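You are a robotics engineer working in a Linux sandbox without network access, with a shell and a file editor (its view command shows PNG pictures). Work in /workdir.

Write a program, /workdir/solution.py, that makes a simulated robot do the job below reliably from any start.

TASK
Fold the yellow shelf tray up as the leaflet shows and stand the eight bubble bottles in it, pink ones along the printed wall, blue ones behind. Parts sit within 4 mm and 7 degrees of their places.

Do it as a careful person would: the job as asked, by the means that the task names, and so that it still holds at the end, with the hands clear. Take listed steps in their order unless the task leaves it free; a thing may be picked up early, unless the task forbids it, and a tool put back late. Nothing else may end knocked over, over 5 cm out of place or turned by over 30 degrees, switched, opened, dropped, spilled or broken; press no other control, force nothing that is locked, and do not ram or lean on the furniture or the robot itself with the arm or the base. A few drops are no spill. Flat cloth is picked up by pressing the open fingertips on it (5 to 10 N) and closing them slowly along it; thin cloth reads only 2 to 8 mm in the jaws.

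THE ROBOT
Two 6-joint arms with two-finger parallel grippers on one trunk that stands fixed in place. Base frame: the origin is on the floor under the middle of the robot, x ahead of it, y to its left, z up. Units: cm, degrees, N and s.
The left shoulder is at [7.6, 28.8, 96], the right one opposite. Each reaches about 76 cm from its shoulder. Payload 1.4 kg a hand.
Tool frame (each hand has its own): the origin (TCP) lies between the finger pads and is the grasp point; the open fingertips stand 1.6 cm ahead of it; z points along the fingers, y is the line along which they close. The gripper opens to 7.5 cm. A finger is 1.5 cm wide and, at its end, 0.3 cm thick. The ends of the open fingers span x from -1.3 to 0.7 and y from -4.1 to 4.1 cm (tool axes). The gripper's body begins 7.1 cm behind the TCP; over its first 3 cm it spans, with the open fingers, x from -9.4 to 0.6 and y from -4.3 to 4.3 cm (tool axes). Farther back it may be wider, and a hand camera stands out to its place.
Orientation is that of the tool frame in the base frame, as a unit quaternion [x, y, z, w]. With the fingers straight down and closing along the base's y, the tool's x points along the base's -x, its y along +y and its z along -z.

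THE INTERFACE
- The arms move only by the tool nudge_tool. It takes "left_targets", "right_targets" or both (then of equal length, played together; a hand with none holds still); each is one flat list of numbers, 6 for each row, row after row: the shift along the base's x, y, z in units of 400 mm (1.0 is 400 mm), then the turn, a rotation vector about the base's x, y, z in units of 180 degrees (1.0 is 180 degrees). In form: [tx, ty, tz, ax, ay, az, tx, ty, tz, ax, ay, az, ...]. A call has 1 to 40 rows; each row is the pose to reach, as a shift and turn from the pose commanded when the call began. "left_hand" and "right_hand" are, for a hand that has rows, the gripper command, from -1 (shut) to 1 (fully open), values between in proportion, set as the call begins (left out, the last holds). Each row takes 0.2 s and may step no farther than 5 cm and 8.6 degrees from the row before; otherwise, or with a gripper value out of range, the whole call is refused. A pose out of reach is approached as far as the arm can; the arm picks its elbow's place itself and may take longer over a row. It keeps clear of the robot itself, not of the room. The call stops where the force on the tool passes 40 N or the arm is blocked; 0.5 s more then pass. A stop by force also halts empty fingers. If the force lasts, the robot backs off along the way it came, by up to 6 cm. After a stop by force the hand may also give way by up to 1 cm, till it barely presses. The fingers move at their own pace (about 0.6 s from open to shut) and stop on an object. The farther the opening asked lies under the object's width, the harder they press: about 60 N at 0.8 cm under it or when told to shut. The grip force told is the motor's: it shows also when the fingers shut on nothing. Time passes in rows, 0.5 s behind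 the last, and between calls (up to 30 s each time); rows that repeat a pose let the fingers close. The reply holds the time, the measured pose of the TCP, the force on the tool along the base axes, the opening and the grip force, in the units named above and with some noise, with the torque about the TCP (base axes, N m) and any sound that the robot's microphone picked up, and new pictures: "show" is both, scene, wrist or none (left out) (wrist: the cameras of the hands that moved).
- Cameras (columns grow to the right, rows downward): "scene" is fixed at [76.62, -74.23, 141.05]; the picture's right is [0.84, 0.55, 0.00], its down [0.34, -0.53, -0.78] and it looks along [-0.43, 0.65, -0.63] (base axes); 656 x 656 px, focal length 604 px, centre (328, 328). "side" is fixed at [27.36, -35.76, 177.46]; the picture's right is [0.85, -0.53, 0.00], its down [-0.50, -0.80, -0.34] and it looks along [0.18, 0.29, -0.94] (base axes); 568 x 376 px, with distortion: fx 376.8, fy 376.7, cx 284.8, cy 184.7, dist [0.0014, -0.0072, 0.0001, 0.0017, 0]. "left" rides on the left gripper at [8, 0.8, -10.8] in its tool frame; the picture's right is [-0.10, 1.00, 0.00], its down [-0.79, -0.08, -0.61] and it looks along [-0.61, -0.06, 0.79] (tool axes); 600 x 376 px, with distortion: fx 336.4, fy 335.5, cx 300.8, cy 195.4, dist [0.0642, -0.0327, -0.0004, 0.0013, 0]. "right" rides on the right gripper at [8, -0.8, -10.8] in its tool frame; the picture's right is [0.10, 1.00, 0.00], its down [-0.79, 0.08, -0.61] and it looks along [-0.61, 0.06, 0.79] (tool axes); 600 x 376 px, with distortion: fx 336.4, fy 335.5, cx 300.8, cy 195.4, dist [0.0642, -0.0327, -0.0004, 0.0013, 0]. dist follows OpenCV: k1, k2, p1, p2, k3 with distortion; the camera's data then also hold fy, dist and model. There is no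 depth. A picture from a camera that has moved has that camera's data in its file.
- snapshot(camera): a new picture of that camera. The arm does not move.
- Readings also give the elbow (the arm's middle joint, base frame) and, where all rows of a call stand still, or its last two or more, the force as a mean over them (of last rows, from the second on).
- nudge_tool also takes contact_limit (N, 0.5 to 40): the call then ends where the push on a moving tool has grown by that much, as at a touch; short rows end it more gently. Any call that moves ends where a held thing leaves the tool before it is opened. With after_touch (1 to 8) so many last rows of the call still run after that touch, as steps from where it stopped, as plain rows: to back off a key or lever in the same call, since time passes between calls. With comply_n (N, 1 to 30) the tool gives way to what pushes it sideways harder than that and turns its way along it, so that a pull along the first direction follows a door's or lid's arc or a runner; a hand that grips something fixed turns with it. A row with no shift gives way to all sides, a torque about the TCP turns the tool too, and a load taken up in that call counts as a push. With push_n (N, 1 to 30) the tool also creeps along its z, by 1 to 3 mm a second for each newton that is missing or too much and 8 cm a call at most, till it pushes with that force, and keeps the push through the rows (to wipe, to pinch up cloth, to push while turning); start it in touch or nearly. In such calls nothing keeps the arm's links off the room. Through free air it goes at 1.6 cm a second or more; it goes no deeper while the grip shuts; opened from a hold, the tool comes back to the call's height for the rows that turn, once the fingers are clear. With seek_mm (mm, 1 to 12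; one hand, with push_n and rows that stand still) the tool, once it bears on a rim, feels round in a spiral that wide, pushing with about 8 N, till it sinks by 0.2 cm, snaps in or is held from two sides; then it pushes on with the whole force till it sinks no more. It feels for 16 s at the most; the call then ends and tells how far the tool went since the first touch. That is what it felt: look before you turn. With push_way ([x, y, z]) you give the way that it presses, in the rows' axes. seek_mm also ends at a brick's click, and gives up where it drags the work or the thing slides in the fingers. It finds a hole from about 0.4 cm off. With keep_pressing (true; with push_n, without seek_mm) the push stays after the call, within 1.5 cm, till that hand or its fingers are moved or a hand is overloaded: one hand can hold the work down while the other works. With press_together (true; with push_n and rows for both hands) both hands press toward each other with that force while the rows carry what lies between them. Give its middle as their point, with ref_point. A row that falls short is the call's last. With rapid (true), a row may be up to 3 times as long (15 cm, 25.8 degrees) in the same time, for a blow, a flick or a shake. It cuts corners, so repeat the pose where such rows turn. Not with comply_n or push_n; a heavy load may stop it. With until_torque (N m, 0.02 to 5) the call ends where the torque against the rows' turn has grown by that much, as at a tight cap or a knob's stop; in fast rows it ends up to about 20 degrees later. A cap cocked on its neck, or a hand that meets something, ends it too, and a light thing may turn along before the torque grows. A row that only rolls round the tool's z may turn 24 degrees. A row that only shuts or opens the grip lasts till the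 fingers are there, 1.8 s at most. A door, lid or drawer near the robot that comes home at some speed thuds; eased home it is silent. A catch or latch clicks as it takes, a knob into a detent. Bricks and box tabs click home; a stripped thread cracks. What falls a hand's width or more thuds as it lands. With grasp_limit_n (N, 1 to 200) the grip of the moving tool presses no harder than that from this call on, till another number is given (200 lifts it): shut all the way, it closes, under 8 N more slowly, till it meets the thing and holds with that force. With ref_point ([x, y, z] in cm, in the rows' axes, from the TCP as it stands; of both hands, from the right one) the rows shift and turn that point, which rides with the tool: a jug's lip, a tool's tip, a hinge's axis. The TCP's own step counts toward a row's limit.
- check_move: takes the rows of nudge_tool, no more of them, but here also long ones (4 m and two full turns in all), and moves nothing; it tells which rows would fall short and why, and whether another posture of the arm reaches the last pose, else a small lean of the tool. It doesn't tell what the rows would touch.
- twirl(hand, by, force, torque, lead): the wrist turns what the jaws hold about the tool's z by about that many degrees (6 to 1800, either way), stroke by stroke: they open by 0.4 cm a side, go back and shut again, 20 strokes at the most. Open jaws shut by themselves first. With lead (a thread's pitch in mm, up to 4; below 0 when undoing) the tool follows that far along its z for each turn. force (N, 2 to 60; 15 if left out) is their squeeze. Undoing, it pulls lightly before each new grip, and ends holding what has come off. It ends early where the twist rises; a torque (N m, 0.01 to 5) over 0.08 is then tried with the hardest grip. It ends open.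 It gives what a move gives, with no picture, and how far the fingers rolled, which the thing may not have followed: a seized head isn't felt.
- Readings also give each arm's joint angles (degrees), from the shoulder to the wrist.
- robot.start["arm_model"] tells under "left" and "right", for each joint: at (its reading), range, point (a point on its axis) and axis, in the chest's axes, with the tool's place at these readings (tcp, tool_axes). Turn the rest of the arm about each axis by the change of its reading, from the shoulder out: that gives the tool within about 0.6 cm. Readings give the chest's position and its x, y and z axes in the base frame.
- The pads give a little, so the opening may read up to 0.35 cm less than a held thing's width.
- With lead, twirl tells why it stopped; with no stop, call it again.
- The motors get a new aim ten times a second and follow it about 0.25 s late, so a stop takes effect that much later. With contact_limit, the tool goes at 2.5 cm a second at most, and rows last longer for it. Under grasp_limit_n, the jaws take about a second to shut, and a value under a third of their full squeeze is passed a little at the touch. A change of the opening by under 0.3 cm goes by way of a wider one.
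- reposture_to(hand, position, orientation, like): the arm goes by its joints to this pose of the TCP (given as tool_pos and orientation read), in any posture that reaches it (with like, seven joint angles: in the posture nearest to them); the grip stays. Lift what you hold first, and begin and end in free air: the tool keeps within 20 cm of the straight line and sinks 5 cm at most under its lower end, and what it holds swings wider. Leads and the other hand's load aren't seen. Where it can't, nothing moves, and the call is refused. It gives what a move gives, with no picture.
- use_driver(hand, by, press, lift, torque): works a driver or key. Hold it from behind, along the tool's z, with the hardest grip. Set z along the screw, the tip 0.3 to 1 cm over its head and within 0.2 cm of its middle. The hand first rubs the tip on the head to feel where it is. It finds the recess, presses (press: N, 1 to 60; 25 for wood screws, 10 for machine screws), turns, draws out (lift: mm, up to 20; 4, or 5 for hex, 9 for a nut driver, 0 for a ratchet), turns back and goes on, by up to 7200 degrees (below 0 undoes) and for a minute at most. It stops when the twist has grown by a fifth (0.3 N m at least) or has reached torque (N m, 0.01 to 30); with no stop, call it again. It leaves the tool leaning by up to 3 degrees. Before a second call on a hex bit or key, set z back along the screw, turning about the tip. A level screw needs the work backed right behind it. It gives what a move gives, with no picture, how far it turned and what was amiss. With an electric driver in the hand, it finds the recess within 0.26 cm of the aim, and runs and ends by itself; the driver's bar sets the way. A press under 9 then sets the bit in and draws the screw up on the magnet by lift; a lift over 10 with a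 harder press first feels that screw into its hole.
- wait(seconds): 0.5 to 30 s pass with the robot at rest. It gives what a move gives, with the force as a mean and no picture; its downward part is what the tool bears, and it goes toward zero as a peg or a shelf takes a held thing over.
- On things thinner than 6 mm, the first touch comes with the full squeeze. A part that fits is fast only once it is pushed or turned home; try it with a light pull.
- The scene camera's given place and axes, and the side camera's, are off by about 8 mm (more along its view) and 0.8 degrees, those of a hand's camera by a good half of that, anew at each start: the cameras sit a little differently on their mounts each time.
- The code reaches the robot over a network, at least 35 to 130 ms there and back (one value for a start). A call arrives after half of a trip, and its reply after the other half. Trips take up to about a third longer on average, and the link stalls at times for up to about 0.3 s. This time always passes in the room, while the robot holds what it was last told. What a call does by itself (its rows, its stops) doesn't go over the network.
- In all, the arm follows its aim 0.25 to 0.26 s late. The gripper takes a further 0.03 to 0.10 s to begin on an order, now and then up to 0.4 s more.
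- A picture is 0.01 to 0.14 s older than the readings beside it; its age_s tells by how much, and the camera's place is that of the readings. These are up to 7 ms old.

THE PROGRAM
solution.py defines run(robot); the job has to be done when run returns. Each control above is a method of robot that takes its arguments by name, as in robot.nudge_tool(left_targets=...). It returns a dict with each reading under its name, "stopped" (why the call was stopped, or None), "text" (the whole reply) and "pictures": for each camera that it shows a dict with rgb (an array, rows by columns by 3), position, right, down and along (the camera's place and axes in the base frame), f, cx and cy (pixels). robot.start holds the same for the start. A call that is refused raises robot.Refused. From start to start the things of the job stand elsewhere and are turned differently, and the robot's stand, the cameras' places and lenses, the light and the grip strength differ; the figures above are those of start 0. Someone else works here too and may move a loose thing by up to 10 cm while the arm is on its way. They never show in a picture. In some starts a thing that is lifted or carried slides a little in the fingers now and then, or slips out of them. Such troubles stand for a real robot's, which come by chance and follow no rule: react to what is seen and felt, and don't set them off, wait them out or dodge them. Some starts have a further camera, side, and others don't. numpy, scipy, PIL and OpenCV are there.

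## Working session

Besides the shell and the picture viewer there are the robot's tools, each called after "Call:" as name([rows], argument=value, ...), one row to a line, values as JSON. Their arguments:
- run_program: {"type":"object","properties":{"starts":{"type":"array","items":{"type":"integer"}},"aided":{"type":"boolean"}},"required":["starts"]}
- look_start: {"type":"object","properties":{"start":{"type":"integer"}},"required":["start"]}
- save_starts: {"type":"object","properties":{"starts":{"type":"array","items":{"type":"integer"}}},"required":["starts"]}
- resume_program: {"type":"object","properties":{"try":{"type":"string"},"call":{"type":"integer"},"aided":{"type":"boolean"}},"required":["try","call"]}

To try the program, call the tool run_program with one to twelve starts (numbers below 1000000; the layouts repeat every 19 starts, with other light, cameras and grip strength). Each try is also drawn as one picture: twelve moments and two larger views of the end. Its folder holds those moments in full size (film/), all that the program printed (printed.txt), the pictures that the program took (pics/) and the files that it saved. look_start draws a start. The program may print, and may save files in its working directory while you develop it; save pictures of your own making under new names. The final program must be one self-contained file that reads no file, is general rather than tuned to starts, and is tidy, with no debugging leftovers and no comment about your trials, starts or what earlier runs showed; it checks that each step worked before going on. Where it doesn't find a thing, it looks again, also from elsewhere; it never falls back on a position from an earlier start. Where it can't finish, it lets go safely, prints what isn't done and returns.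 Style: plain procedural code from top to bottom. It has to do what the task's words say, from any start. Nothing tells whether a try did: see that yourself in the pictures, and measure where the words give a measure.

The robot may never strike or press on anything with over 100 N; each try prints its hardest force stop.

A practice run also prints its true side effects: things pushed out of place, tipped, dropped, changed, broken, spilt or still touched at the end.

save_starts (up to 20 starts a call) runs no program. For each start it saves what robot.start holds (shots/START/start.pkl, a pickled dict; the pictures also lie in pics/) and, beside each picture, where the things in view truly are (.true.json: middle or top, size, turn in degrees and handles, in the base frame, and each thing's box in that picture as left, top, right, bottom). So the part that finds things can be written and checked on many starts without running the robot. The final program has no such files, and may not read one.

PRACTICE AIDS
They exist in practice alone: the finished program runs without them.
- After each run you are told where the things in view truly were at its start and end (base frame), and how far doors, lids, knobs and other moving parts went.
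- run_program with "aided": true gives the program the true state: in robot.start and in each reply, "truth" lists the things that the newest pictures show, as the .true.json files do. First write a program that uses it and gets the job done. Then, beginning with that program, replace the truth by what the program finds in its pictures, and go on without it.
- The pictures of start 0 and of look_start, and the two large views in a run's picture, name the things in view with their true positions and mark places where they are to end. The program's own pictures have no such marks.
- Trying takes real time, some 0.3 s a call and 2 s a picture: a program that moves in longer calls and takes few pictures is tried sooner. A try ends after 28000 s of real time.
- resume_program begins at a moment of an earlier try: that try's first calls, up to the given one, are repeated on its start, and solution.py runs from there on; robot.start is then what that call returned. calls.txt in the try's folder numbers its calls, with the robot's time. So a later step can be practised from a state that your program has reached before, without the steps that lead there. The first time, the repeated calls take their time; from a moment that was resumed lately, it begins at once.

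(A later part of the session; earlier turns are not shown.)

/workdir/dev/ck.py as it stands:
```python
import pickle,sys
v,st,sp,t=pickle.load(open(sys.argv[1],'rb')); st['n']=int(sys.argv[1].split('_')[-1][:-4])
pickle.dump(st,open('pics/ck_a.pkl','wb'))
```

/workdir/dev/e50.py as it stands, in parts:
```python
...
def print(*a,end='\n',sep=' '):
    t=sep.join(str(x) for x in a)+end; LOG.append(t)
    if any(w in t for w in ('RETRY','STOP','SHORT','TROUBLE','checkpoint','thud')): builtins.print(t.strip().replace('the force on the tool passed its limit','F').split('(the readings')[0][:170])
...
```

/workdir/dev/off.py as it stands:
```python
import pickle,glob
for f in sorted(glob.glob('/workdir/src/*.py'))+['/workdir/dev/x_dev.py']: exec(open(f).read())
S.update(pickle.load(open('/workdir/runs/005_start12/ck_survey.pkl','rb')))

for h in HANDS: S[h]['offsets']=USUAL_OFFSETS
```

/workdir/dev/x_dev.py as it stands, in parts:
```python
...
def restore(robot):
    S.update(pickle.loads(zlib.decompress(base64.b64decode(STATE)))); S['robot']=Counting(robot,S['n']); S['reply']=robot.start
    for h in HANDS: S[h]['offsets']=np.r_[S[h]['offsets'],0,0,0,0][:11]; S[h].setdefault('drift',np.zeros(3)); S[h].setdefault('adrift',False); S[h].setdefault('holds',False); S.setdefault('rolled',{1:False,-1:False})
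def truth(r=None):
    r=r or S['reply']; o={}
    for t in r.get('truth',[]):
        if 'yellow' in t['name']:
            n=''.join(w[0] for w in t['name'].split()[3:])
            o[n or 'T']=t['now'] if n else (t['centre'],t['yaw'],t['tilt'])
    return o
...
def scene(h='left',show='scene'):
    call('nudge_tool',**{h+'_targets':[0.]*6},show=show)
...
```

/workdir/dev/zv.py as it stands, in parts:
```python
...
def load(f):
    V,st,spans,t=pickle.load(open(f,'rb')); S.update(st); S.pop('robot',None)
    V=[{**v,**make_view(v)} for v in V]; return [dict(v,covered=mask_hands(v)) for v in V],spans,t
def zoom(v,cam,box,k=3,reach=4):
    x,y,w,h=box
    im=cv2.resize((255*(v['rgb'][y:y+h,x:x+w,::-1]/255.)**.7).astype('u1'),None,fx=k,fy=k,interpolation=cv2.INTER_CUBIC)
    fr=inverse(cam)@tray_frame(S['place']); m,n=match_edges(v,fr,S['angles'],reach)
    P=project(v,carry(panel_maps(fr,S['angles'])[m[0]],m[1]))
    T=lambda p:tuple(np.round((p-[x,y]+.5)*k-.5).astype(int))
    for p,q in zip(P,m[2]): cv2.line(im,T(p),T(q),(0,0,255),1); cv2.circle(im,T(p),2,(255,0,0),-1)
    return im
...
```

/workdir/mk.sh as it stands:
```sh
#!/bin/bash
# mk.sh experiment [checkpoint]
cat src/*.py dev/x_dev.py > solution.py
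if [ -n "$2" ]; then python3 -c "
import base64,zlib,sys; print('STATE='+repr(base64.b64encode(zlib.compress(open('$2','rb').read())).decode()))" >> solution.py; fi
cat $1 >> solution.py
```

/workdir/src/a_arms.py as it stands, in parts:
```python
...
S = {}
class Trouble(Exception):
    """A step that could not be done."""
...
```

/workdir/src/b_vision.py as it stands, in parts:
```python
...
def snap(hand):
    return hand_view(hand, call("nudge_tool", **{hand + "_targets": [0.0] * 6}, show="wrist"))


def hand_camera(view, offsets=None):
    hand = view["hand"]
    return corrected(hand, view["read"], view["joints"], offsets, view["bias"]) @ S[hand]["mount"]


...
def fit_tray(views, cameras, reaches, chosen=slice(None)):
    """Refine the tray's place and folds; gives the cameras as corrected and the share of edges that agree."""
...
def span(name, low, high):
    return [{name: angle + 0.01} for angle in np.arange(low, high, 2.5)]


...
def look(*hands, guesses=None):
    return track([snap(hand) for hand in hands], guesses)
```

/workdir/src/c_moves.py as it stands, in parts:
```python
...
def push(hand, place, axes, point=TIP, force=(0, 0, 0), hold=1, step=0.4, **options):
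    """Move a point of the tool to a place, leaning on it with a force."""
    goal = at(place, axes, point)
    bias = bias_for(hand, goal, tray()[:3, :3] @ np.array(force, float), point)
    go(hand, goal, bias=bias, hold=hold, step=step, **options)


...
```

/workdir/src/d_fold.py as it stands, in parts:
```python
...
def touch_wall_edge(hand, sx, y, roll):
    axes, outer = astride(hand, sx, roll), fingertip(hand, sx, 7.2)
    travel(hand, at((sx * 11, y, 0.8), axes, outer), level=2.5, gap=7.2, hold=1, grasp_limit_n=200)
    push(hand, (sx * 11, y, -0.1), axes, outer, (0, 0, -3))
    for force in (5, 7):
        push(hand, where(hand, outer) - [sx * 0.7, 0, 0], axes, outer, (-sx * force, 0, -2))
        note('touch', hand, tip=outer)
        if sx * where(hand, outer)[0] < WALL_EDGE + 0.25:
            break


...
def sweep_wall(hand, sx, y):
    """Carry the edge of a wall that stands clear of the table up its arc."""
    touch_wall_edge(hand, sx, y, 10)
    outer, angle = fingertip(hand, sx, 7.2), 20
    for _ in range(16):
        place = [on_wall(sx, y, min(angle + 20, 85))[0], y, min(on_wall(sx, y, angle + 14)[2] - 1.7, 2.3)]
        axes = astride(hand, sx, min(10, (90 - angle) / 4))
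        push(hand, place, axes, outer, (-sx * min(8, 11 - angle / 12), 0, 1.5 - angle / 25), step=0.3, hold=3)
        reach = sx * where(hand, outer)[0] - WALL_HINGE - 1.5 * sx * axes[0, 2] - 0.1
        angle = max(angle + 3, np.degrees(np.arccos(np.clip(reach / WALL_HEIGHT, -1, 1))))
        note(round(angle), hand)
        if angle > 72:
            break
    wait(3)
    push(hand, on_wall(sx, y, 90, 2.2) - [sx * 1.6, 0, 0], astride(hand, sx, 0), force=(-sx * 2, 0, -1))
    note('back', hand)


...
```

```bash
cd /workdir; grep -B2 "STOP" runs/115_start2/log.txt | cut -c1-900 | head -12
```

```text
 look184 0.94 [35.93  9.75 -9.86] [-1.17  0.05  0.14] fw=15/19.5
 [touch  g7.24/2 F-6,-5,13 H2,-0,15 [-11.12  -5.96   0.36]] [touch  g7.26/3 F-6,0,3 H3,1,13 [-10.    -6.15   0.36]] [33 T=([37.3, 9.8, 74.1], -99.0, 0) fw=23.8 low=1.1 g7.29/4 F-9,-3,1 H3,2,15] [49 T=([37.6, 9.8, 74.1], -98.0, 0) fw=33.9 g7.29/4 F-10,-2,0 H3,2,16]
  STOP call 191 stopped in row 5 (left hand): the force on the tool passed its limit at 40 N (the readings are from after the stop); the commanded pose is now the measured one
--
 look212 0.98 [36.82 10.07 -3.78] [-1.48  0.17  0.22] fw=17/19.0
 [touch T=([38.3, 9.9, 74.1], -94.0, 0) fw=19.0 g7.25/3 F-8,-6,12 H2,-1,13 [-11.11  -6.     0.28]] [touch T=([38.3, 10.0, 74.1], -94.0, 0) g7.26/4 F-6,-0,3 H2,-0,12 [-9.77 -6.14  0.35]] [38 T=([38.6, 10.0, 74.1], -93.0, 0) fw=24.7 g7.28/4 F-9,-4,1 H4,1,14] [56 T=([39.0, 10.2, 74.1], -91.0, 0) fw=35.7 g7.28/4 F-9,-3,-2 H3,2,16] [61 fw=42.6 g7.29/5 F-11,-5,4 H4,2,15]
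  STOP call 220 stopped in row 4 (left hand): the force on the tool passed its limit at 40 N (the readings are from after the stop); the commanded pose is now the measured one
```

```bash
cd /workdir; cat > dev/e56.py <<'E'
_call=call
def call(control,**a):
    r=_call(control,**a)
    if S.get('log'): print('\n',S['robot'].n,r['left_tool_pos'],r['left_force'],r['left_torque'],r['left_joint angles'],'R',r['right_tool_pos'],r['right_force'],end='')
    return r
@guard
def run(robot):
    restore(robot)
    hand='right'; sx=-1
    look(hand,guesses=span(('wall',sx),0,45))
    S['log']=1; print(S['left']['bias'])
    try: sweep_wall(hand,sx,-5.5)
    finally: scene('right','both')
E
python3 dev/ck.py runs/115_start2/v_184.pkl; ./mk.sh dev/e56.py pics/ck_a.pkl
```

```text
(no output)
```

Call:
resume_program(try="115_start2", call=183, aided=true)

```text
start 2: the program ran to its end; ended at 259 s after 9 calls; force stops 1, the hardest at 40 N; side effects: shelf tray is still touched; shelf tray front is still touched; picture: runs/118_start2/film.png
truly, at the start (base frame, cm): yellow shelf tray middle [36.9, 9.8, 74.1], turned -101.0 degrees; small bubble bottle middle [25.3, 26.2, 79.9], turned 12.0 degrees; small bubble bottle middle [28.5, -23.7, 79.9], turned 19.0 degrees; small bubble bottle middle [26.9, 47.7, 79.9], turned 22.0 degrees; small bubble bottle middle [26.2, -33.7, 79.9], turned 56.0 degrees; small bubble bottle middle [42.7, -20.7, 79.9], turned -128.0 degrees; small bubble bottle middle [48.4, 27.0, 79.9], turned -2.0 degrees; small bubble bottle middle [33.6, -32.7, 79.9], turned -72.0 degrees; small bubble bottle middle [43.5, 39.9, 79.9], turned 129.0 degrees; yellow shelf tray left front ear middle [31.7, 23.6, 74.1], turned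 to -0.0 degrees (shut 90.0, open 0.0); yellow shelf tray left outer wall middle [39.4, 22.5, 74.1], turned to 0.0 degrees (shut 90.0, open 0.0); yellow shelf tray left wall top middle [39.9, 25.3, 74.1], turned to -0.0 degrees (shut 90.0, open 0.0); yellow shelf tray left inner wall middle [40.4, 28.0, 74.1], turned to -0.0 degrees (shut 90.0, open 0.0); yellow shelf tray front wall middle [29.1, 11.3, 74.1], turned to -0.0 degrees (shut 90.0, open 0.0); yellow shelf tray left back ear middle [46.9, 20.6, 74.1], turned to 0.0 degrees (shut 90.0, open 0.0); yellow shelf tray back wall middle [44.7, 8.3, 74.1], turned to -0.0 degrees (shut 90.0, open 0.0)
truly, at the end (base frame, cm): yellow shelf tray middle [38.2, 9.6, 74.2], turned -95.0 degrees; small bubble bottle middle [31.0, 40.6, 79.9], turned 48.0 degrees; small bubble bottle middle [44.0, -35.1, 79.9], turned -5.0 degrees; small bubble bottle middle [26.9, 47.7, 79.9], turned 22.0 degrees; small bubble bottle middle [26.2, -33.7, 79.9], turned 56.0 degrees; small bubble bottle middle [51.6, -35.1, 79.9], turned -149.0 degrees; small bubble bottle middle [52.1, 36.6, 79.9], turned 11.0 degrees; small bubble bottle middle [36.4, -35.0, 79.9], turned -76.0 degrees; small bubble bottle middle [43.5, 39.9, 79.9], turned 129.0 degrees; yellow shelf tray right front ear middle [29.6, -2.2, 75.3], turned to 0.1 degrees (shut 90.0, open 0.0); yellow shelf tray front wall middle [30.6, 10.3, 75.3], turned to 27.7 degrees (shut 90.0, open 0.0); yellow shelf tray back wall middle [46.1, 9.0, 74.2], turned to 1.0 degrees (shut 90.0, open 0.0); yellow shelf tray right outer wall middle [37.1, -3.3, 74.2], turned to 0.4 degrees (shut 90.0, open 0.0); yellow shelf tray left outer wall middle [39.3, 22.6, 74.2], turned to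 0.5 degrees (shut 90.0, open 0.0); yellow shelf tray right wall top middle [36.8, -6.1, 74.2], turned to -0.0 degrees (shut 90.0, open 0.0); yellow shelf tray left front ear middle [31.8, 22.8, 75.3], turned to 0.1 degrees (shut 90.0, open 0.0)
truly, parts that move: yellow shelf tray left front ear turns from 90 (shut) to 0 (open) degrees: -0 at the start, -0 to 0.1 on the way, 0.1 at the end; yellow shelf tray left outer wall turns from 90 (shut) to 0 (open) degrees: 0 at the start, 0 to 1.1 on the way, 0.5 at the end; yellow shelf tray left wall top turns from 90 (shut) to 0 (open) degrees: -0 at the start, -0 to -0 on the way, -0 at the end; yellow shelf tray left inner wall turns from 90 (shut) to 0 (open) degrees: -0 at the start, -0 to -0 on the way, -0 at the end; yellow shelf tray front wall turns from 90 (shut) to 0 (open) degrees: -0 at the start, -0 to 37.8 on the way, 27.7 at the end; yellow shelf tray left back ear turns from 90 (shut) to 0 (open) degrees: 0 at the start, 0 to 0 on the way, 0 at the end; yellow shelf tray back wall turns from 90 (shut) to 0 (open) degrees: -0 at the start, -0 to 1 on the way, 1 at the end; yellow shelf tray right inner wall turns from 90 (shut) to 0 (open) degrees: -0 at the start, -0 to -0 on the way, -0 at the end

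 look185 0.97 [35.89  9.68 -9.91] [-1.21 -0.02  0.09] fw=17/19.5
[ 0.09  0.87  0.58  1.45  5.05 -1.68]

 186 [37.36, 10.45, 75.67] [3.7, -0.6, 14.6] [-0.09, 0.03, 0.0] [20.3, 41.3, 0.0, 106.4, 24.8, 65.9, 9.4] R [27.67, 6.32, 77.89] [0.1, -0.7, 2.1]
 187 [37.38, 10.47, 75.66] [2.9, -0.4, 14.7] [-0.06, 0.03, 0.02] [20.3, 41.3, 0.0, 106.4, 24.8, 66.0, 9.4] R [27.45, 5.96, 77.1] [-3.7, -11.4, 29.6]
 188 [37.37, 10.46, 75.66] [3.6, 1.1, 14.3] [-0.1, 0.04, -0.01] [20.3, 41.3, 0.0, 106.4, 24.8, 65.9, 9.4] R [27.91, 5.8, 77.31] [-6.6, -2.9, 13.5] [touch T=([37.1, 9.7, 74.1], -100.0, 0) fw=19.5 g7.24/2 F-6,-4,14 H3,2,14 [-11.23  -5.97   0.35]]
 189 [37.37, 10.46, 75.67] [3.2, 1.7, 14.2] [-0.05, 0.04, 0.05] [20.3, 41.3, 0.0, 106.4, 24.8, 65.9, 9.4] R [29.16, 5.4, 77.56] [-5.3, 0.6, 3.2] [touch  g7.25/2 F-5,-0,3 H3,2,14 [-9.96 -6.13  0.37]]
 190 [37.51, 10.48, 75.67] [4.1, 0.5, 15.4] [-0.06, 0.06, 0.05] [20.3, 41.3, 0.0, 106.3, 24.6, 66.2, 9.3] R [29.91, 5.29, 77.93] [-9.7, -1.8, 0.8] [34 T=([37.3, 9.8, 74.1], -99.0, 0) fw=23.9 low=1.1 g7.29/4 F-9,-3,1 H4,1,15]
 191 [37.7, 10.56, 75.67] [4.5, 1.5, 16.5] [-0.02, 0.04, 0.04] [20.2, 41.2, 0.0, 106.3, 24.4, 66.4, 9.3] R [30.77, 4.99, 78.69] [-10.8, -1.7, -0.5] [49 T=([37.6, 9.8, 74.1], -98.0, 0) fw=34.2 g7.29/5 F-10,-4,-0 H4,2,16]
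  STOP call 192 stopped in row 5 (left hand): the force on the tool passed its limit at 40 N (the readings are from after the stop); the commanded pose is now the measured one

 192 [38.08, 10.12, 76.02] [3.2, 0.4, 3.1] [-0.05, 0.03, 0.0] [20.1, 41.0, 0.0, 106.1, 23.6, 65.3, 9.7] R [30.76, 4.76, 78.55] [-1.6, -0.4, -1.2]
 193 [38.09, 10.1, 76.0] [2.2, 0.4, 3.6] [0.07, 0.02, 0.02] [20.2, 41.0, 0.0, 106.2, 23.5, 65.3, 9.7] R [30.72, 4.76, 78.53] [-1.0, 0.4, -0.5]TROUBLE stopped in row 5 (left hand): the force on the tool passed its limit at 40 N (the readings are from after the stop); the commanded pose is now the measured one
```

```bash
cd /workdir; ls runs/118_start2/pics runs/118_start2/film; python3 - <<'E'
import glob,cv2,numpy as np
f=sorted(glob.glob('runs/118_start2/pics/*.png'))[-2:]
ims=[cv2.imread(x) for x in f]; print(f,[i.shape for i in ims])
sc=[i for i in ims if i.shape[0]==656][0]
c=cv2.resize(sc[130:430,130:480],None,fx=2.4,fy=2.4,interpolation=cv2.INTER_CUBIC)
cv2.imwrite('pics/a.png',c)
E
```

```text
runs/118_start2/film:
00_0s.png
01_18s.png
02_35s.png
03_61s.png
04_79s.png
05_96s.png
06_114s.png
07_135s.png
08_160s.png
09_198s.png
10_239s.png
11_259s.png

runs/118_start2/pics:
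217_right.json
217_right.png
226_right.json
226_right.png
226_scene.json
226_scene.png
['runs/118_start2/pics/226_right.png', 'runs/118_start2/pics/226_scene.png'] [(376, 600, 3), (656, 656, 3)]
```

View /workdir/pics/a.png

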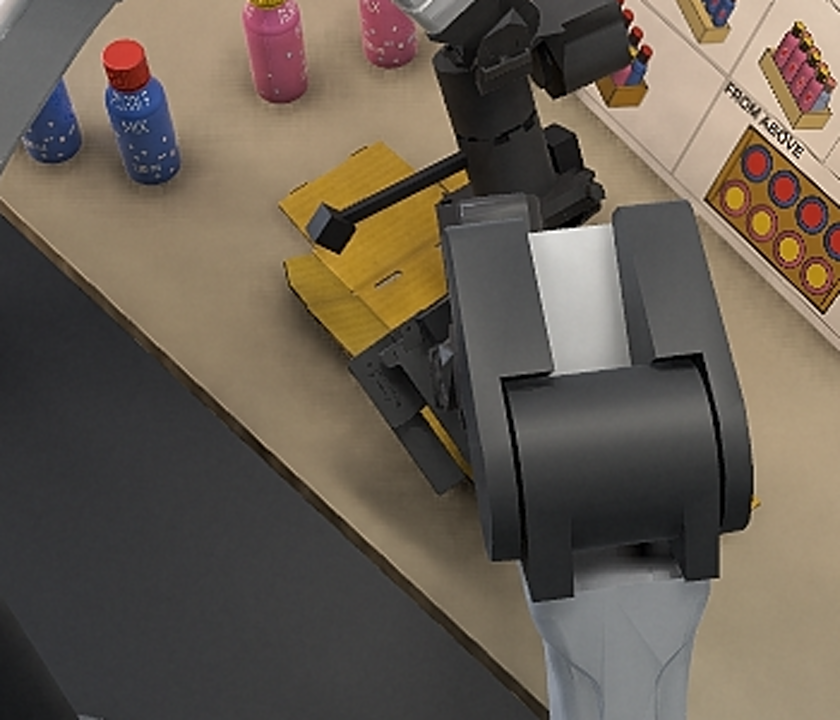

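```bash
cd /workdir; cat > dev/e56.py <<'E'
_call=call
def call(control,**a):
    if S.get('log')==1 and S['robot'].n==191 and 'right_targets' in a:
        rows=np.array(a['right_targets']).reshape(-1,6); prev=np.zeros(6); print(rows*([40]*3+[180]*3))
        for row in rows[:6]:
            for k in range(2):
                r=_call(control,right_targets=((row-prev)/2).tolist(),show='none')
                print(S['robot'].n,r['left_tool_pos'],r['left_force'],r['left_torque'],'R',r['right_tool_pos'],r['right_force'],r['right_torque'])
                if r['stopped']: raise Trouble('x')
            prev=row
        raise Trouble('done')
    return _call(control,**a)
@guard
def run(robot):
    restore(robot)
    hand='right'; sx=-1
    look(hand,guesses=span(('wall',sx),0,45))
    S['log']=1
    try: sweep_wall(hand,sx,-5.5)
    finally:
        S['log']=0; snap('left'); snap('right'); print(truth())
E
./mk.sh dev/e56.py pics/ck_a.pkl
```

```text
(no output)
```

Call:
resume_program(try="115_start2", call=183, aided=true)

```text
start 2: the program ran to its end; ended at 267 s after 21 calls; force stops 0; side effects: shelf tray is still touched; shelf tray front is still touched; picture: runs/119_start2/film.png
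truly, at the start (base frame, cm): yellow shelf tray middle [36.9, 9.8, 74.1], turned -101.0 degrees; small bubble bottle middle [25.3, 26.2, 79.9], turned 12.0 degrees; small bubble bottle middle [28.5, -23.7, 79.9], turned 19.0 degrees; small bubble bottle middle [26.9, 47.7, 79.9], turned 22.0 degrees; small bubble bottle middle [26.2, -33.7, 79.9], turned 56.0 degrees; small bubble bottle middle [42.7, -20.7, 79.9], turned -128.0 degrees; small bubble bottle middle [48.4, 27.0, 79.9], turned -2.0 degrees; small bubble bottle middle [33.6, -32.7, 79.9], turned -72.0 degrees; small bubble bottle middle [43.5, 39.9, 79.9], turned 129.0 degrees; yellow shelf tray left front ear middle [31.7, 23.6, 74.1], turned to -0.0 degrees (shut 90.0, open 0.0); yellow shelf tray left outer wall middle [39.4, 22.5, 74.1], turned to 0.0 degrees (shut 90.0, open 0.0); yellow shelf tray left wall top middle [39.9, 25.3, 74.1], turned to -0.0 degrees (shut 90.0, open 0.0); yellow shelf tray left inner wall middle [40.4, 28.0, 74.1], turned to -0.0 degrees (shut 90.0, open 0.0); yellow shelf tray front wall middle [29.1, 11.3, 74.1], turned to -0.0 degrees (shut 90.0, open 0.0); yellow shelf tray left back ear middle [46.9, 20.6, 74.1], turned to 0.0 degrees (shut 90.0, open 0.0); yellow shelf tray back wall middle [44.7, 8.3, 74.1], turned to -0.0 degrees (shut 90.0, open 0.0)
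truly, at the end (base frame, cm): yellow shelf tray middle [37.8, 9.8, 74.1], turned -97.0 degrees; small bubble bottle middle [31.0, 40.6, 79.9], turned 48.0 degrees; small bubble bottle middle [44.0, -35.1, 79.9], turned -5.0 degrees; small bubble bottle middle [26.9, 47.7, 79.9], turned 22.0 degrees; small bubble bottle middle [26.2, -33.7, 79.9], turned 56.0 degrees; small bubble bottle middle [51.6, -35.1, 79.9], turned -149.0 degrees; small bubble bottle middle [52.1, 36.6, 79.9], turned 11.0 degrees; small bubble bottle middle [36.4, -35.0, 79.9], turned -76.0 degrees; small bubble bottle middle [43.5, 39.9, 79.9], turned 129.0 degrees; yellow shelf tray right front ear middle [29.1, -1.8, 75.6], turned to 0.1 degrees (shut 90.0, open 0.0); yellow shelf tray front wall middle [30.5, 10.7, 75.7], turned to 39.9 degrees (shut 90.0, open 0.0); yellow shelf tray back wall middle [45.6, 8.8, 74.2], turned to 0.4 degrees (shut 90.0, open 0.0); yellow shelf tray right outer wall middle [36.2, -3.1, 74.2], turned to 0.1 degrees (shut 90.0, open 0.0); yellow shelf tray right wall top middle [35.9, -5.9, 74.2], turned to -0.0 degrees (shut 90.0, open 0.0); yellow shelf tray left outer wall middle [39.4, 22.7, 74.2], turned to 1.0 degrees (shut 90.0, open 0.0); yellow shelf tray left front ear middle [32.2, 23.1, 75.6], turned to 0.1 degrees (shut 90.0, open 0.0)
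truly, parts that move: yellow shelf tray left front ear turns from 90 (shut) to 0 (open) degrees: -0 at the start, -0 to 0.1 on the way, 0.1 at the end; yellow shelf tray left outer wall turns from 90 (shut) to 0 (open) degrees: 0 at the start, 0 to 1.1 on the way, 1 at the end; yellow shelf tray left wall top turns from 90 (shut) to 0 (open) degrees: -0 at the start, -0 to -0 on the way, -0 at the end; yellow shelf tray left inner wall turns from 90 (shut) to 0 (open) degrees: -0 at the start, -0 to -0 on the way, -0 at the end; yellow shelf tray front wall turns from 90 (shut) to 0 (open) degrees: -0 at the start, -0 to 39.9 on the way, 39.9 at the end; yellow shelf tray left back ear turns from 90 (shut) to 0 (open) degrees: 0 at the start, 0 to 0 on the way, 0 at the end; yellow shelf tray back wall turns from 90 (shut) to 0 (open) degrees: -0 at the start, -0 to 0.4 on the way, 0.4 at the end; yellow shelf tray right front ear turns from 90 (shut) to 0 (open) degrees: 0.1 at the start, 0.1 to 0.1 on the way, 0.1 at the end

 look185 0.98 [35.89  9.67 -9.91] [-1.21 -0.03  0.09] fw=17/19.5
 [touch T=([37.1, 9.7, 74.1], -100.0, 0) fw=19.5 g7.24/2 F-6,-4,13 H3,1,15 [-11.19  -5.97   0.35]] [touch  g7.27/4 F-7,-3,10 H3,2,14 [-10.99  -6.04   0.34]] [34 T=([37.3, 9.8, 74.1], -99.0, 0) fw=24.1 low=1.1 g7.29/4 F-9,-3,0 H4,1,15] [49 T=([37.7, 9.8, 74.1], -98.0, 0) fw=33.8 g7.29/4 F-10,-2,-0 H4,3,17][[ 0.18 -0.07 -0.02 -0.08  0.29  0.13]
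 [ 0.35 -0.14 -0.04 -0.17  0.57  0.27]
 [ 0.53 -0.21 -0.06 -0.24  0.86  0.4 ]
 [ 0.71 -0.28 -0.08 -0.32  1.16  0.53]
 [ 0.71 -0.28 -0.08 -0.32  1.16  0.53]
 [ 0.71 -0.28 -0.08 -0.32  1.16  0.53]
 [ 0.71 -0.28 -0.08 -0.32  1.16  0.53]]
192 [37.71, 10.54, 75.67] [5.3, 0.6, 16.2] [-0.04, 0.06, 0.06] R [30.81, 5.05, 78.76] [-10.5, -0.9, -0.2] [-0.01, 0.12, 0.13]
193 [37.72, 10.54, 75.67] [4.1, 0.8, 16.2] [-0.07, 0.06, 0.04] R [30.86, 5.02, 78.74] [-10.7, -0.2, -0.5] [0.0, 0.1, 0.14]
194 [37.73, 10.54, 75.67] [5.2, 1.1, 16.5] [-0.05, 0.07, 0.04] R [30.87, 4.99, 78.72] [-11.3, -1.0, -0.5] [0.02, 0.08, 0.16]
195 [37.74, 10.54, 75.67] [3.5, 1.8, 16.9] [-0.04, 0.05, 0.07] R [31.0, 4.99, 78.78] [-10.6, -1.0, -0.3] [0.05, 0.08, 0.15]
196 [37.75, 10.54, 75.67] [3.7, 1.3, 17.3] [-0.04, 0.07, 0.04] R [31.02, 4.98, 78.8] [-10.6, -0.5, 1.0] [0.04, 0.11, 0.15]
197 [37.76, 10.53, 75.67] [4.9, 2.1, 17.4] [-0.07, 0.06, 0.05] R [31.11, 4.95, 78.8] [-11.7, -2.0, 1.8] [0.08, 0.11, 0.16]
198 [37.75, 10.53, 75.68] [5.2, 0.9, 16.3] [-0.04, 0.07, 0.02] R [31.16, 4.93, 78.84] [-11.6, -2.7, 2.4] [0.07, 0.12, 0.15]
199 [37.76, 10.53, 75.68] [5.2, 1.0, 16.3] [-0.04, 0.09, 0.02] R [31.24, 4.92, 78.91] [-10.9, -2.9, 1.2] [0.04, 0.12, 0.18]
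200 [37.76, 10.53, 75.68] [4.5, 0.9, 16.3] [-0.06, 0.07, 0.04] R [31.24, 4.91, 78.92] [-11.5, -1.8, 2.1] [0.04, 0.13, 0.17]
201 [37.77, 10.53, 75.68] [5.2, 1.3, 16.3] [-0.02, 0.1, 0.01] R [31.25, 4.91, 78.92] [-11.7, -2.3, 2.1] [0.04, 0.09, 0.17]
202 [37.77, 10.52, 75.68] [4.7, 1.3, 15.7] [0.0, 0.09, 0.05] R [31.26, 4.91, 78.92] [-11.0, -1.5, 3.0] [0.01, 0.09, 0.17]
203 [37.78, 10.52, 75.68] [3.8, 1.4, 16.2] [-0.05, 0.09, 0.02] R [31.26, 4.9, 78.92] [-10.4, -1.8, 1.8] [0.03, 0.14, 0.15]
{'T': ([37.8, 9.8, 74.1], -97.0, 0), 'rfe': 0.1, 'fw': 39.9, 'bw': 0.4, 'row': 0.1, 'rwt': -0.0, 'low': 1.0, 'lfe': 0.1}
TROUBLE done
```

```bash
cd /workdir; python3 - <<'E'
p='src/d_fold.py'; s=open(p).read()
s=s.replace('''    push(hand, (sx * 11, y, -0.1), axes, outer, (0, 0, -3))
''','''    for z in (0.25, 0.0, -0.25):
        push(hand, (sx * 11, y, z), axes, outer, (0, 0, -3), hold=2)
        if S["reply"][hand + "_force"][2] > 8:
            break
''')
s=s.replace("1.5 - angle / 25), step=0.3, hold=3)","1.5 - angle / 25), step=0.15, hold=3)")
open(p,'w').write(s)
E
sed -n '/checkpoint fold_ends/,$p' runs/115_start0/log.txt | cut -c1-260
```

```text
checkpoint fold_ends call 717
clock 1229.1

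 slots 0.67 [41.82  1.77 -2.53] 
bring blue [43.99 34.41] [44. 34.] [44.5  15.97] 1.2 15 gap 2.9 14 [-0.09  0.02  0.56] in jaws 20 28 [ 0.2   0.32 -0.85] [ 1.95 -1.72] down [ 0.31 -0.47  0.23]
 slots 0.63 [41.94  1.67 -2.47] 36 [ 0.   -0.49] [ 0.29 -0.5 ]; 
 nudge [2.55 2.4 ] down [ 0.16 -0.29  0.07]
 slots 0.62 [41.95  1.6  -2.56] 36 [ 0.13 -0.41] [ 0.38 -0.4 ]; 
 nudge [2.55 2.4 ] down [ 0.16 -0.29  0.05]
 slots 0.64 [42.06  1.59 -2.92] 36 [ 0.16 -0.45] [ 0.49 -0.49]; 
 nudge [2.55 2.4 ] down [ 0.14 -0.35  0.06]
 slots 0.63 [42.16  1.65 -2.96] 36 [ 0.19 -0.49] [ 0.45 -0.44]; 
 slots 0.72 [42.15  1.79 -2.54] 
bring blue [ 42.5 -35. ] [ 44. -18.] [ 43.56 -12.59] 1.2 15 gap 2.9 32 [-0.02 -0.01  0.52] in jaws 32 32 [-0.09  0.08  0.07] [0.29 0.18] down [0.12 0.33 0.09]
 slots 0.68 [42.16  1.92 -2.36] 25 [0.24 0.38] [0.66 0.37]; 
 nudge [ 2.55 -2.4 ] down [0.14 0.22 0.13]
 slots 0.7 [42.28  1.87 -2.09] 25 [0.08 0.61] [0.41 0.7 ]; 
 nudge [ 2.55 -2.4 ] down [0.26 0.33 0.11]
 slots 0.7 [42.32  1.9  -2.08] 26 [0.21 0.6 ] [0.52 0.51]; 
 nudge [ 2.55 -2.4 ] down [0.25 0.38 0.15]
 slots 0.67 [42.37  1.83 -1.77] 25 [0.3  0.83] [0.71 0.81]; 
 slots 0.57 [42.26  1.75 -2.23] 34 [0.29 0.47] [0.55 0.41]; 
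bring blue [36.5 35. ] [44. 18.] [44.86 15.96] 1.2 15 gap 2.9 19 [0.03 0.07 0.57] in jaws 21 27 [-0.29 -0.31 -0.07] [-1.11  0.61] down [ 2.93 -0.76  0.62]
 slots 0.56 [42.14  1.59 -2.46] 16 [-0.22  0.01] [1.49 0.25]; 30 [0.27 0.22] [0.56 0.21]; 
 nudge [2.55 2.4 ] down [ 0.2  -0.28  0.1 ]
 slots 0.64 [42.06  1.69 -2.47] 22 [-0.16 -0.06] [1.39 0.24]; 33 [ 0.42 -0.34] [ 0.58 -0.39]; 
 nudge [2.55 2.4 ] down [ 0.18 -0.27  0.09]
 slots 0.59 [42.16  1.65 -2.46] 23 [-0.21 -0.07] [1.39 0.24]; 34 [ 0.14 -0.44] [ 0.29 -0.5 ]; 
 nudge [2.55 2.4 ] down [ 0.32 -0.36  0.08]
 slots 0.63 [42.1   1.72 -2.38] 21 [-0.15 -0.09] [1.39 0.24]; 33 [ 0.39 -0.62] [ 0.49 -0.69]; 
 slots 0.62 [42.4   1.78 -2.03] 26 [0.31 0.02] [ 0.64 -0.19]; 
bring blue [ 36.  -38.8] [ 38. -32.] [ 43.94 -12.58] 1.2 15 gap 2.9 32 [ 0.04 -0.06  0.46] in jaws 30 31 [-0.06  0.09  0.05] [0.09 0.13] down [0.25 0.41 0.05]
 slots 0.55 [42.38  1.91 -1.86] 21 [ 0.21 -0.02] [ 0.64 -0.19]; 25 [0.1  0.51] [0.49 0.4 ]; 
 nudge [ 2.55 -7.2 ] down [0.02 0.13 0.31]
 slots 0.58 [42.69  1.74 -0.54] 21 [0.23 0.44] [0.68 0.56]; 25 [0.21 1.01] [0.66 1.06]; 
 nudge [ 2.55 -7.2 ] down [0.22 0.33 0.05]
 slots 0.56 [42.7   1.86 -0.44] 28 [0.23 0.6 ] [0.68 0.56]; 32 [0.18 0.63] [0.67 0.56]; 
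 nudge [ 2.55 -7.2 ] down [0.17 0.33 0.07]
 slots 0.57 [42.72  1.87 -0.44] 23 [0.22 0.56] [0.68 0.56]; 26 [0.22 0.77] [0.76 0.76]; 
 slots 0.5 [42.66  1.59 -0.59] 29 [-1.21 -0.25] [-0.97 -0.17]; 29 [-0.37 -0.22] [-0.09 -0.06]; 
bring pink [62.94 21.53] [48. 18.] [39.76 15.92] 1.2 30 gap 2.88 20 [ 0.1  -0.01  0.77] in jaws 24 23 [-0.15 -0.08 -0.01] [-0.32  0.52] down [ 0.13 -0.3   0.17]
 slots 0.5 [42.63  1.55 -0.96] 33 [-1.31 -0.22] [-0.97 -0.17]; 26 [-0.47 -0.25] [-0.09 -0.06]; 37 [ 0.4  -0.25] [ 0.81 -0.23]; 
 nudge [2.55 7.2 ] down [ 0.58 -0.51  0.98]
 slots 0.48 [42.61  1.46 -0.89] 28 [ 0.26 -0.75] [ 0.64 -0.64]; 23 [-0.52 -0.16] [-0.09 -0.06]; 38 [ 0.41 -0.26] [ 0.81 -0.23]; 
 nudge [2.55 7.2 ] down [ 0.22 -0.42  0.08]
 slots 0.54 [42.31  1.38 -1.2 ] 28 [ 0.41 -0.53] [ 0.53 -0.55]; 22 [-0.17 -0.14] [ 0.01 -0.05]; 38 [ 0.67 -0.2 ] [ 0.81 -0.23]; 
 nudge [-2.55  2.4 ] down [ 0.21 -0.38 -0.03]
 slots 0.53 [42.59  1.55 -0.92] 28 [ 0.24 -0.63] [ 0.53 -0.55]; 23 [-0.35 -0.18] [ 0.01 -0.05]; 36 [-0.01 -0.61] [ 0.32 -0.54]; 
 slots 0.6 [42.81  1.71 -0.54] 21 [0.15 0.52] [0.68 0.46]; 26 [0.2  0.82] [0.76 0.76]; 
bring pink [ 58.3  -42.98] [ 50. -32.] [ 39.63 -12.56] 1.2 20 gap 2.88 28 [0.05 0.03 0.7 ] in jaws 19 29 [-0.05  0.42 -0.77] [ 2.13 -0.13] down [0.23 0.35 0.25]
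 slots 0.52 [42.58  1.79 -0.35] 20 [0.23 0.44] [0.68 0.46]; 27 [0.24 0.79] [0.76 0.76]; 33 [0.41 0.13] [0.79 0.07]; 
 nudge [ 2.55 -7.2 ] down [0.19 0.33 0.48]
 slots 0.53 [42.73  1.92 -0.29] 29 [0.21 0.52] [0.68 0.46]; 30 [-0.08  0.63] [0.46 0.65]; 31 [0.41 0.15] [0.79 0.07]; 
 nudge [ 2.55 -7.2 ] down [0.15 0.34 0.07]
 slots 0.54 [42.59  1.81 -0.51] 22 [0.25 0.53] [0.68 0.56]; 25 [0.11 0.84] [0.56 0.85]; 29 [0.45 0.16] [0.79 0.07]; 
 nudge [ 2.55 -7.2 ] down [0.28 0.34 0.07]
 slots 0.48 [42.66  1.83 -0.4 ] 28 [0.24 0.65] [0.68 0.66]; 32 [0.18 0.75] [0.76 0.76]; 31 [0.44 0.17] [0.79 0.07]; 
 slots 0.48 [42.71  1.7  -0.62] 29 [ 0.25 -0.67] [ 0.53 -0.55]; 23 [-0.3  -0.04] [0.11 0.05]; 38 [-0.02 -0.5 ] [ 0.42 -0.44]; 
bring pink [62.99 21.56] [48. 18.] [39.82 16.03] 1.2 30 
RETRY fill_slot ('pink', array([-2.55,  7.2 ,  0.3 ])) a bottle was not where it had been seen

 slots 0.51 [42.71  1.68 -0.57] 28 [ 0.27 -0.66] [ 0.53 -0.55]; 23 [-0.3  -0.05] [0.11 0.05]; 38 [ 0.02 -0.51] [ 0.42 -0.44]; 
bring pink [51.84 34.93] [50. 32.] [39.8  16.01] 1.2 15 gap 2.9 31 [0.02 0.08 0.75] in jaws 29 29 [-0.08 -0.01  0.01] [0.02 0.3 ] down [ 0.31 -0.45  0.19]
 slots 0.44 [42.71  1.68 -0.77] 24 [ 0.15 -0.65] [ 0.53 -0.55]; 22 [-0.33 -0.1 ] [0.11 0.05]; 39 [-0.01 -0.48] [ 0.42 -0.44]; 35 [ 0.51 -0.27] [ 0.83 -0.13]; 
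 nudge [2.55 7.2 ] down [ 0.31 -0.31  0.04]
 slots 0.49 [42.59  1.37 -1.09] 26 [ 0.25 -0.42] [ 0.63 -0.34]; 22 [-0.27 -0.08] [0.11 0.05]; 39 [ 0.02 -0.46] [ 0.42 -0.44]; 31 [ 0.51 -0.23] [ 0.73 -0.13]; 
 nudge [-2.55  7.2 ] down [ 0.26 -0.38  0.05]
 slots 0.55 [42.75  1.66 -0.7 ] 28 [ 0.28 -0.48] [ 0.63 -0.34]; 22 [-0.31 -0.11] [0.11 0.05]; 31 [ 0.04 -0.55] [ 0.42 -0.44]; 31 [ 0.43 -0.76] [ 0.64 -0.73]; 
 nudge [-2.55  7.2 ] down [ 0.31 -0.34  0.07]
 slots 0.47 [42.75  1.72 -0.85] 27 [ 0.22 -0.5 ] [ 0.63 -0.34]; 22 [-0.37 -0.11] [0.11 0.05]; 38 [-0.   -0.57] [ 0.42 -0.44]; 36 [ 0.25 -0.58] [ 0.63 -0.53]; 
 slots 0.4 [42.72  1.67 -0.64] 28 [0.25 0.68] [0.68 0.66]; 32 [0.22 0.79] [0.76 0.76]; 30 [0.44 0.17] [0.79 0.07]; 
bring pink [ 56.24 -28.97] [ 50. -22.] [ 39.51 -12.6 ] 1.2 15 gap 2.9 32 [-0.05 -0.02  0.71] in jaws 33 33 [-0.15  0.27 -0.12] [1.07 0.4 ] down [0.15 0.49 0.29]
 slots 0.38 [42.74  1.7  -0.5 ] 28 [0.24 0.63] [0.68 0.66]; 27 [0.22 0.76] [0.76 0.76]; 25 [0.43 0.19] [0.79 0.07]; 30 [0.06 0.47] [0.47 0.36]; 
 nudge [ 2.55 -7.2 ] down [0.27 0.38 0.09]
 slots 0.36 [42.7   1.86 -0.44] 28 [0.24 0.58] [0.68 0.66]; 26 [0.19 0.6 ] [0.76 0.66]; 26 [0.43 0.22] [0.79 0.07]; 32 [0.09 0.48] [0.47 0.36]; 
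 nudge [ 2.55 -2.4 ] down [0.29 0.4  0.  ]
 slots 0.4 [42.72  1.75 -0.42] 28 [0.19 0.81] [0.68 0.86]; 27 [0.21 0.64] [0.76 0.66]; 26 [0.2  0.17] [0.59 0.07]; 29 [0.1  0.41] [0.47 0.36]; 
 nudge [ 2.55 -2.4 ] down [0.24 0.31 0.13]
 slots 0.39 [42.81  1.7  -0.63] 28 [0.21 0.59] [0.68 0.66]; 26 [0.25 0.38] [0.77 0.36]; 26 [0.16 0.13] [0.49 0.06]; 28 [0.1  0.45] [0.47 0.36]; 
checkpoint fill_tray call 1445
clock 2164.8
```

```bash
cd /workdir; for d in runs/*; do n=$(ls $d/slots_*.pkl 2>/dev/null | wc -l); [ $n -gt 0 ] && echo $d $n; done; sed -n '/checkpoint fold_ends/,$p' runs/115_start1/log.txt | cut -c1-200 | head -40; cat dev/zb.py | head -40
```

```text
runs/103_start19 17
runs/104_start19 22
runs/105_start19 25
runs/115_start0 41
runs/115_start1 26
checkpoint fold_ends call 476
clock 807.1

 slots 0.72 [42.94  1.93 -0.06] 
bring blue [41. 35.] [42. 30.] [45.01 16.23] 1.2 15 gap 2.85 29 [-0.    0.07  0.64] in jaws 31 30 [-0.07  0.    0.02] [0.21 0.26] down [-0.15  0.04 -0.02]
 slots 0.69 [42.8   1.68 -0.46] 41 [0.   0.24] [-0.05  0.2 ]; 
 nudge [2.55 2.4 ] down [ 0.02 -0.03  0.  ]
 slots 0.67 [42.82  1.68 -0.41] 42 [0.03 0.02] [ 0.05 -0.  ]; 
 slots 0.68 [42.86  1.81  0.12] 
bring blue [ 37.69 -36.72] [ 42. -22.] [ 44.94 -12.49] 1.2 15 gap 2.85 34 [ 0.07 -0.05  0.59] in jaws 34 34 [-0.03  0.04  0.04] [-0.01  0.03] down [-0.21 -0.07  0.06]
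 slots 0.61 [42.82  1.92  0.44] 37 [-0.15 -0.02] [-0.25 -0.1 ]; 
 slots 0.65 [42.77  1.78 -0.24] 39 [0.   0.01] [ 0.05 -0.  ]; 
bring blue [35.5 40.5] [38. 34.] [44.88 16.07] 1.2 15 gap 2.89 28 [-0.15  0.16  0.62]
  left-tool call 576 stopped in row 16 (left hand): the held thing left the tool; [-0.2, 0.2, 0.6] [0.4, 0.3, 0.5]

RETRY fill_slot ('blue', array([2.55, 7.2 , 0.3 ])) stopped in row 16 (left hand): the held thing left the tool; the commanded pose is now the measured one

 slots 0.66 [42.8   1.79 -0.24] 41 [ 0.01 -0.  ] [ 0.05 -0.  ]; 
bring blue [35.59 40.39] [38. 34.] [44.91 16.08] 1.2 15 
RETRY fill_slot ('blue', array([2.55, 7.2 , 0.3 ])) a bottle was not where it had been seen

 slots 0.66 [42.81  1.83 -0.22] 39 [-0.02 -0.  ] [ 0.05 -0.  ]; 
bring blue [42.72 18.  ] [44. 16.] [44.92 16.12] 1.2 15 gap 2.85 32 [-0.02 -0.03  0.55] in jaws 14 30 [-0.45  0.73 -1.02] [2.84 0.66] down [-0.01  0.02  0.22]
 slots 0.61 [42.74  1.64 -0.46] 29 [ 0.   -0.07] [ 0.05 -0.  ]; 34 [ 0.14 -0.41] [ 0.15 -0.3 ]; 
 nudge [2.55 7.2 ] down [ 0.13 -0.04  0.14]
 slots 0.6 [42.81  1.59 -0.44] 38 [ 0.03 -0.06] [ 0.05 -0.  ]; 41 [ 0.12 -0.1 ] [0.05 0.  ]; 
 slots 0.65 [42.89  1.74  0.12] 35 [-0.22 -0.04] [-0.25 -0.1 ]; 
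bring blue [ 42.82 -44.1 ] [ 42. -36.] [ 44.97 -12.55] 1.2 15 gap 2.89 32 [-0.18 -0.02  0.43] in jaws 30 31 [0.   0.06 0.  ] [0.07 0.06] down [-0.16 -0.03  0.02]
 slots 0.58 [43.22  1.94  0.22] 36 [-0.5   0.06] [-0.25 -0.1 ]; 38 [-0.54  0.12] [-0.15  0.  ]; 
 nudge [ 2.55 -7.2 ] down [0.03 0.06 0.03]
 slots 0.57 [43.31  1.95  0.26] 36 [-0.55 -0.01] [-0.25 -0.1 ]; 36 [-0.02  0.11] [0.45 0.  ]; 
 nudge [ 2.55 -2.4 ] down [-0.14 -0.13  0.05]
 slots 0.56 [43.35  1.91  0.27] 34 [-0.  -0.1] [ 0.35 -0.2 ]; 33 [0.02 0.07] [0.45 0.  ]; 
 slots 0.6 [42.86  1.79 -0.16] 37 [ 0.07 -0.07] [ 0.05 -0.  ]; 40 [ 0.17 -0.08] [0.05 0.  ]; 
bring pink [55.79 34.82] [50. 28.] [39.85 16.1 ] 1.2 15 gap 2.89 34 [-0.08  0.16  0.7 ] in jaws 34 34 [-0.02  0.01  0.02] [0.22 0.04] down [-0.09 -0.08  0.22]
 slots 0.54 [42.75  1.64 -0.46] 28 [ 0.05 -0.02] [ 0.05 -0.  ]; 36 [ 0.16 -0.09] [0.05 0.  ]; 38 [0.07 0.13] [0.05 0.2 ]; 
 slots 0.53 [43.3   1.75  0.07] 31 [-0.04 -0.11] [ 0.35 -0.2 ]; 34 [0.   0.09] [0.45 0.  ]; 
bring pink [ 47.71 -34.09] [ 42. -18.] [ 40.27 -12.56] 1.2 15 gap 2.89 30 [-0.12 -0.01  0.57] in jaws 33 33 [-0.05 -0.01  0.04] [-0.18  0.13] down [-0.19 -0.05  0.1 ]
 slots 0.49 [43.21  1.93  0.42] 22 [-0.05 -0.19] [ 0.35 -0.2 ]; 29 [0.03 0.02] [0.45 0.  ]; 36 [ 0.39 -0.13] [ 0.65 -0.2 ]; 
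 nudge [-2.55 -2.4 ] down [0.03 0.06 0.17]
exec(open('/workdir/dev/zv.py').read().split("if __name__")[0])
def drawb(v,cam,frame,colour,box=(170,0,260,340),k=1.5,reach=4):
    x,y,w,h=box
    rgb=v['rgb'].copy(); rgb[v['covered']>0]//=2
    im=cv2.resize((255*(rgb[y:y+h,x:x+w,::-1]/255.)**.6).astype('u1'),None,fx=k,fy=k,interpolation=cv2.INTER_CUBIC)
    fr=inverse(cam)@frame; T=lambda p:tuple(np.round((p-[x,y]+.5)*k-.5).astype(int))
    for p in project(v,apply(fr,bottle_outline(fr)[0])): cv2.circle(im,T(p),1,(255,255,255),-1)
    pts,found,_=match_bottle(v,fr,colour,reach)
    for p,q in zip(project(v,apply(fr,pts)),found): cv2.line(im,T(p),T(q),(0,0,255),1); cv2.circle(im,T(p),2,(0,255,0),-1)
    return im
if __name__=='__main__':
    ims=[]
    for f in sys.argv[1:]:
        V,(colour,prior),t=load(f); v=V[0]; cam=hand_camera(v)
        frame,n=fit_bottle(V,[cam],colour,prior,np.array([.4,.4,.1,0,0,0]) if "grip" in f else DANGLING)
        B=[b for b in t if 'bottle' in b['name']]; mid=apply(frame,5.9*UP); b=min(B,key=lambda b:np.linalg.norm(b['centre']-mid))
        print(f.split('/')[-1],n,mid-b['centre'],b['tilt'],np.degrees(rotvec(frame[:3,:3]))[:2])
        ims.append(drawb(v,cam,frame,colour))
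    while len(ims)%4: ims.append(ims[0]*0)
    cv2.imwrite('pics/a.png',np.vstack([np.hstack(ims[i:i+4]) for i in range(0,len(ims),4)]))
```

```bash
cd /workdir; cat dev/zv.py; ls runs/115_start1/slots_*.pkl | tr '\n' ' ' | sed 's#runs/115_start1/##g'
```

```text
# zv.py file x,y,w,h [name=angle ...] : zoomed replay of a look
exec(open('/workdir/dev/off.py').read())
import sys
def load(f):
    V,st,spans,t=pickle.load(open(f,'rb')); S.update(st); S.pop('robot',None)
    V=[{**v,**make_view(v)} for v in V]; return [dict(v,covered=mask_hands(v)) for v in V],spans,t
def zoom(v,cam,box,k=3,reach=4):
    x,y,w,h=box
    im=cv2.resize((255*(v['rgb'][y:y+h,x:x+w,::-1]/255.)**.7).astype('u1'),None,fx=k,fy=k,interpolation=cv2.INTER_CUBIC)
    fr=inverse(cam)@tray_frame(S['place']); m,n=match_edges(v,fr,S['angles'],reach)
    P=project(v,carry(panel_maps(fr,S['angles'])[m[0]],m[1]))
    T=lambda p:tuple(np.round((p-[x,y]+.5)*k-.5).astype(int))
    for p,q in zip(P,m[2]): cv2.line(im,T(p),T(q),(0,0,255),1); cv2.circle(im,T(p),2,(255,0,0),-1)
    return im
if __name__=='__main__':
    ims=[]
    for a in sys.argv[1:]:
        f,box,*ang=a.split(':'); V,spans,t=load(f)
        for s in ang: n,x=s.split('='); S['angles'][KEYS[n]]=float(x); spans=None
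        sup=track(V,spans); cams,sup=fit_tray(V,[hand_camera(v) for v in V],(8,4,3))
        print(sup,S['place']-[*t['T'][0][:2],t['T'][1]+90],{NAME[k]:round(float(v)) for k,v in S['angles'].items()})
        ims.append(zoom(V[0],cams[0],tuple(map(int,box.split(',')))))
    cv2.imwrite('pics/a.png',np.vstack(ims))
slots_481.pkl slots_509.pkl slots_529.pkl slots_532.pkl slots_562.pkl slots_565.pkl slots_586.pkl slots_614.pkl slots_643.pkl slots_663.pkl slots_666.pkl slots_694.pkl slots_711.pkl slots_730.pkl slots_750.pkl slots_777.pkl slots_797.pkl slots_824.pkl slots_841.pkl slots_861.pkl slots_881.pkl slots_886.pkl slots_891.pkl slots_896.pkl slots_901.pkl slots_906.pkl 
```

```bash
cd /workdir; cat dev/off.py; cat > dev/zs.py <<'E'
exec(open('/workdir/dev/zv.py').read().split("if __name__")[0])
ims=[]
for f in sys.argv[1:]:
    V,_,t=load(f); v=V[0]
    cams,share=fit_tray(V,[hand_camera(v)],(24,14,8,4,3))
    print(f,share,S['place'],{NAME[k]:round(float(a)) for k,a in S['angles'].items()},[ (x['name'][18:],x.get('now')) for x in t if 'front wall' in x['name'] or 'back wall' in x['name']])
    ims.append(zoom(v,cams[0],(130,40,340,250),3))
cv2.imwrite('pics/a.png',np.vstack(ims))
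E
python3 dev/zs.py runs/115_start1/slots_666.pkl runs/115_start1/slots_694.pkl
```

```text
import pickle,glob
for f in sorted(glob.glob('/workdir/src/*.py'))+['/workdir/dev/x_dev.py']: exec(open(f).read())
S.update(pickle.load(open('/workdir/runs/005_start12/ck_survey.pkl','rb')))

for h in HANDS: S[h]['offsets']=USUAL_OFFSETS
runs/115_start1/slots_666.pkl 0.6458333333333334 [42.89  1.74  0.12] {'bw': 87, 'lbe': 90, 'rbe': 90, 'fw': 90, 'lfe': 90, 'rfe': 90, 'low': 90, 'lwt': 88, 'liw': 90, 'row': 89, 'rwt': 88, 'riw': 90} [('front wall', 89.2), ('back wall', 86.6)]
runs/115_start1/slots_694.pkl 0.5769230769230769 [43.22  1.94  0.22] {'bw': 88, 'lbe': 90, 'rbe': 90, 'fw': 86, 'lfe': 90, 'rfe': 90, 'low': 89, 'lwt': 88, 'liw': 90, 'row': 89, 'rwt': 88, 'riw': 90} [('front wall', 89.2), ('back wall', 86.6)]
```

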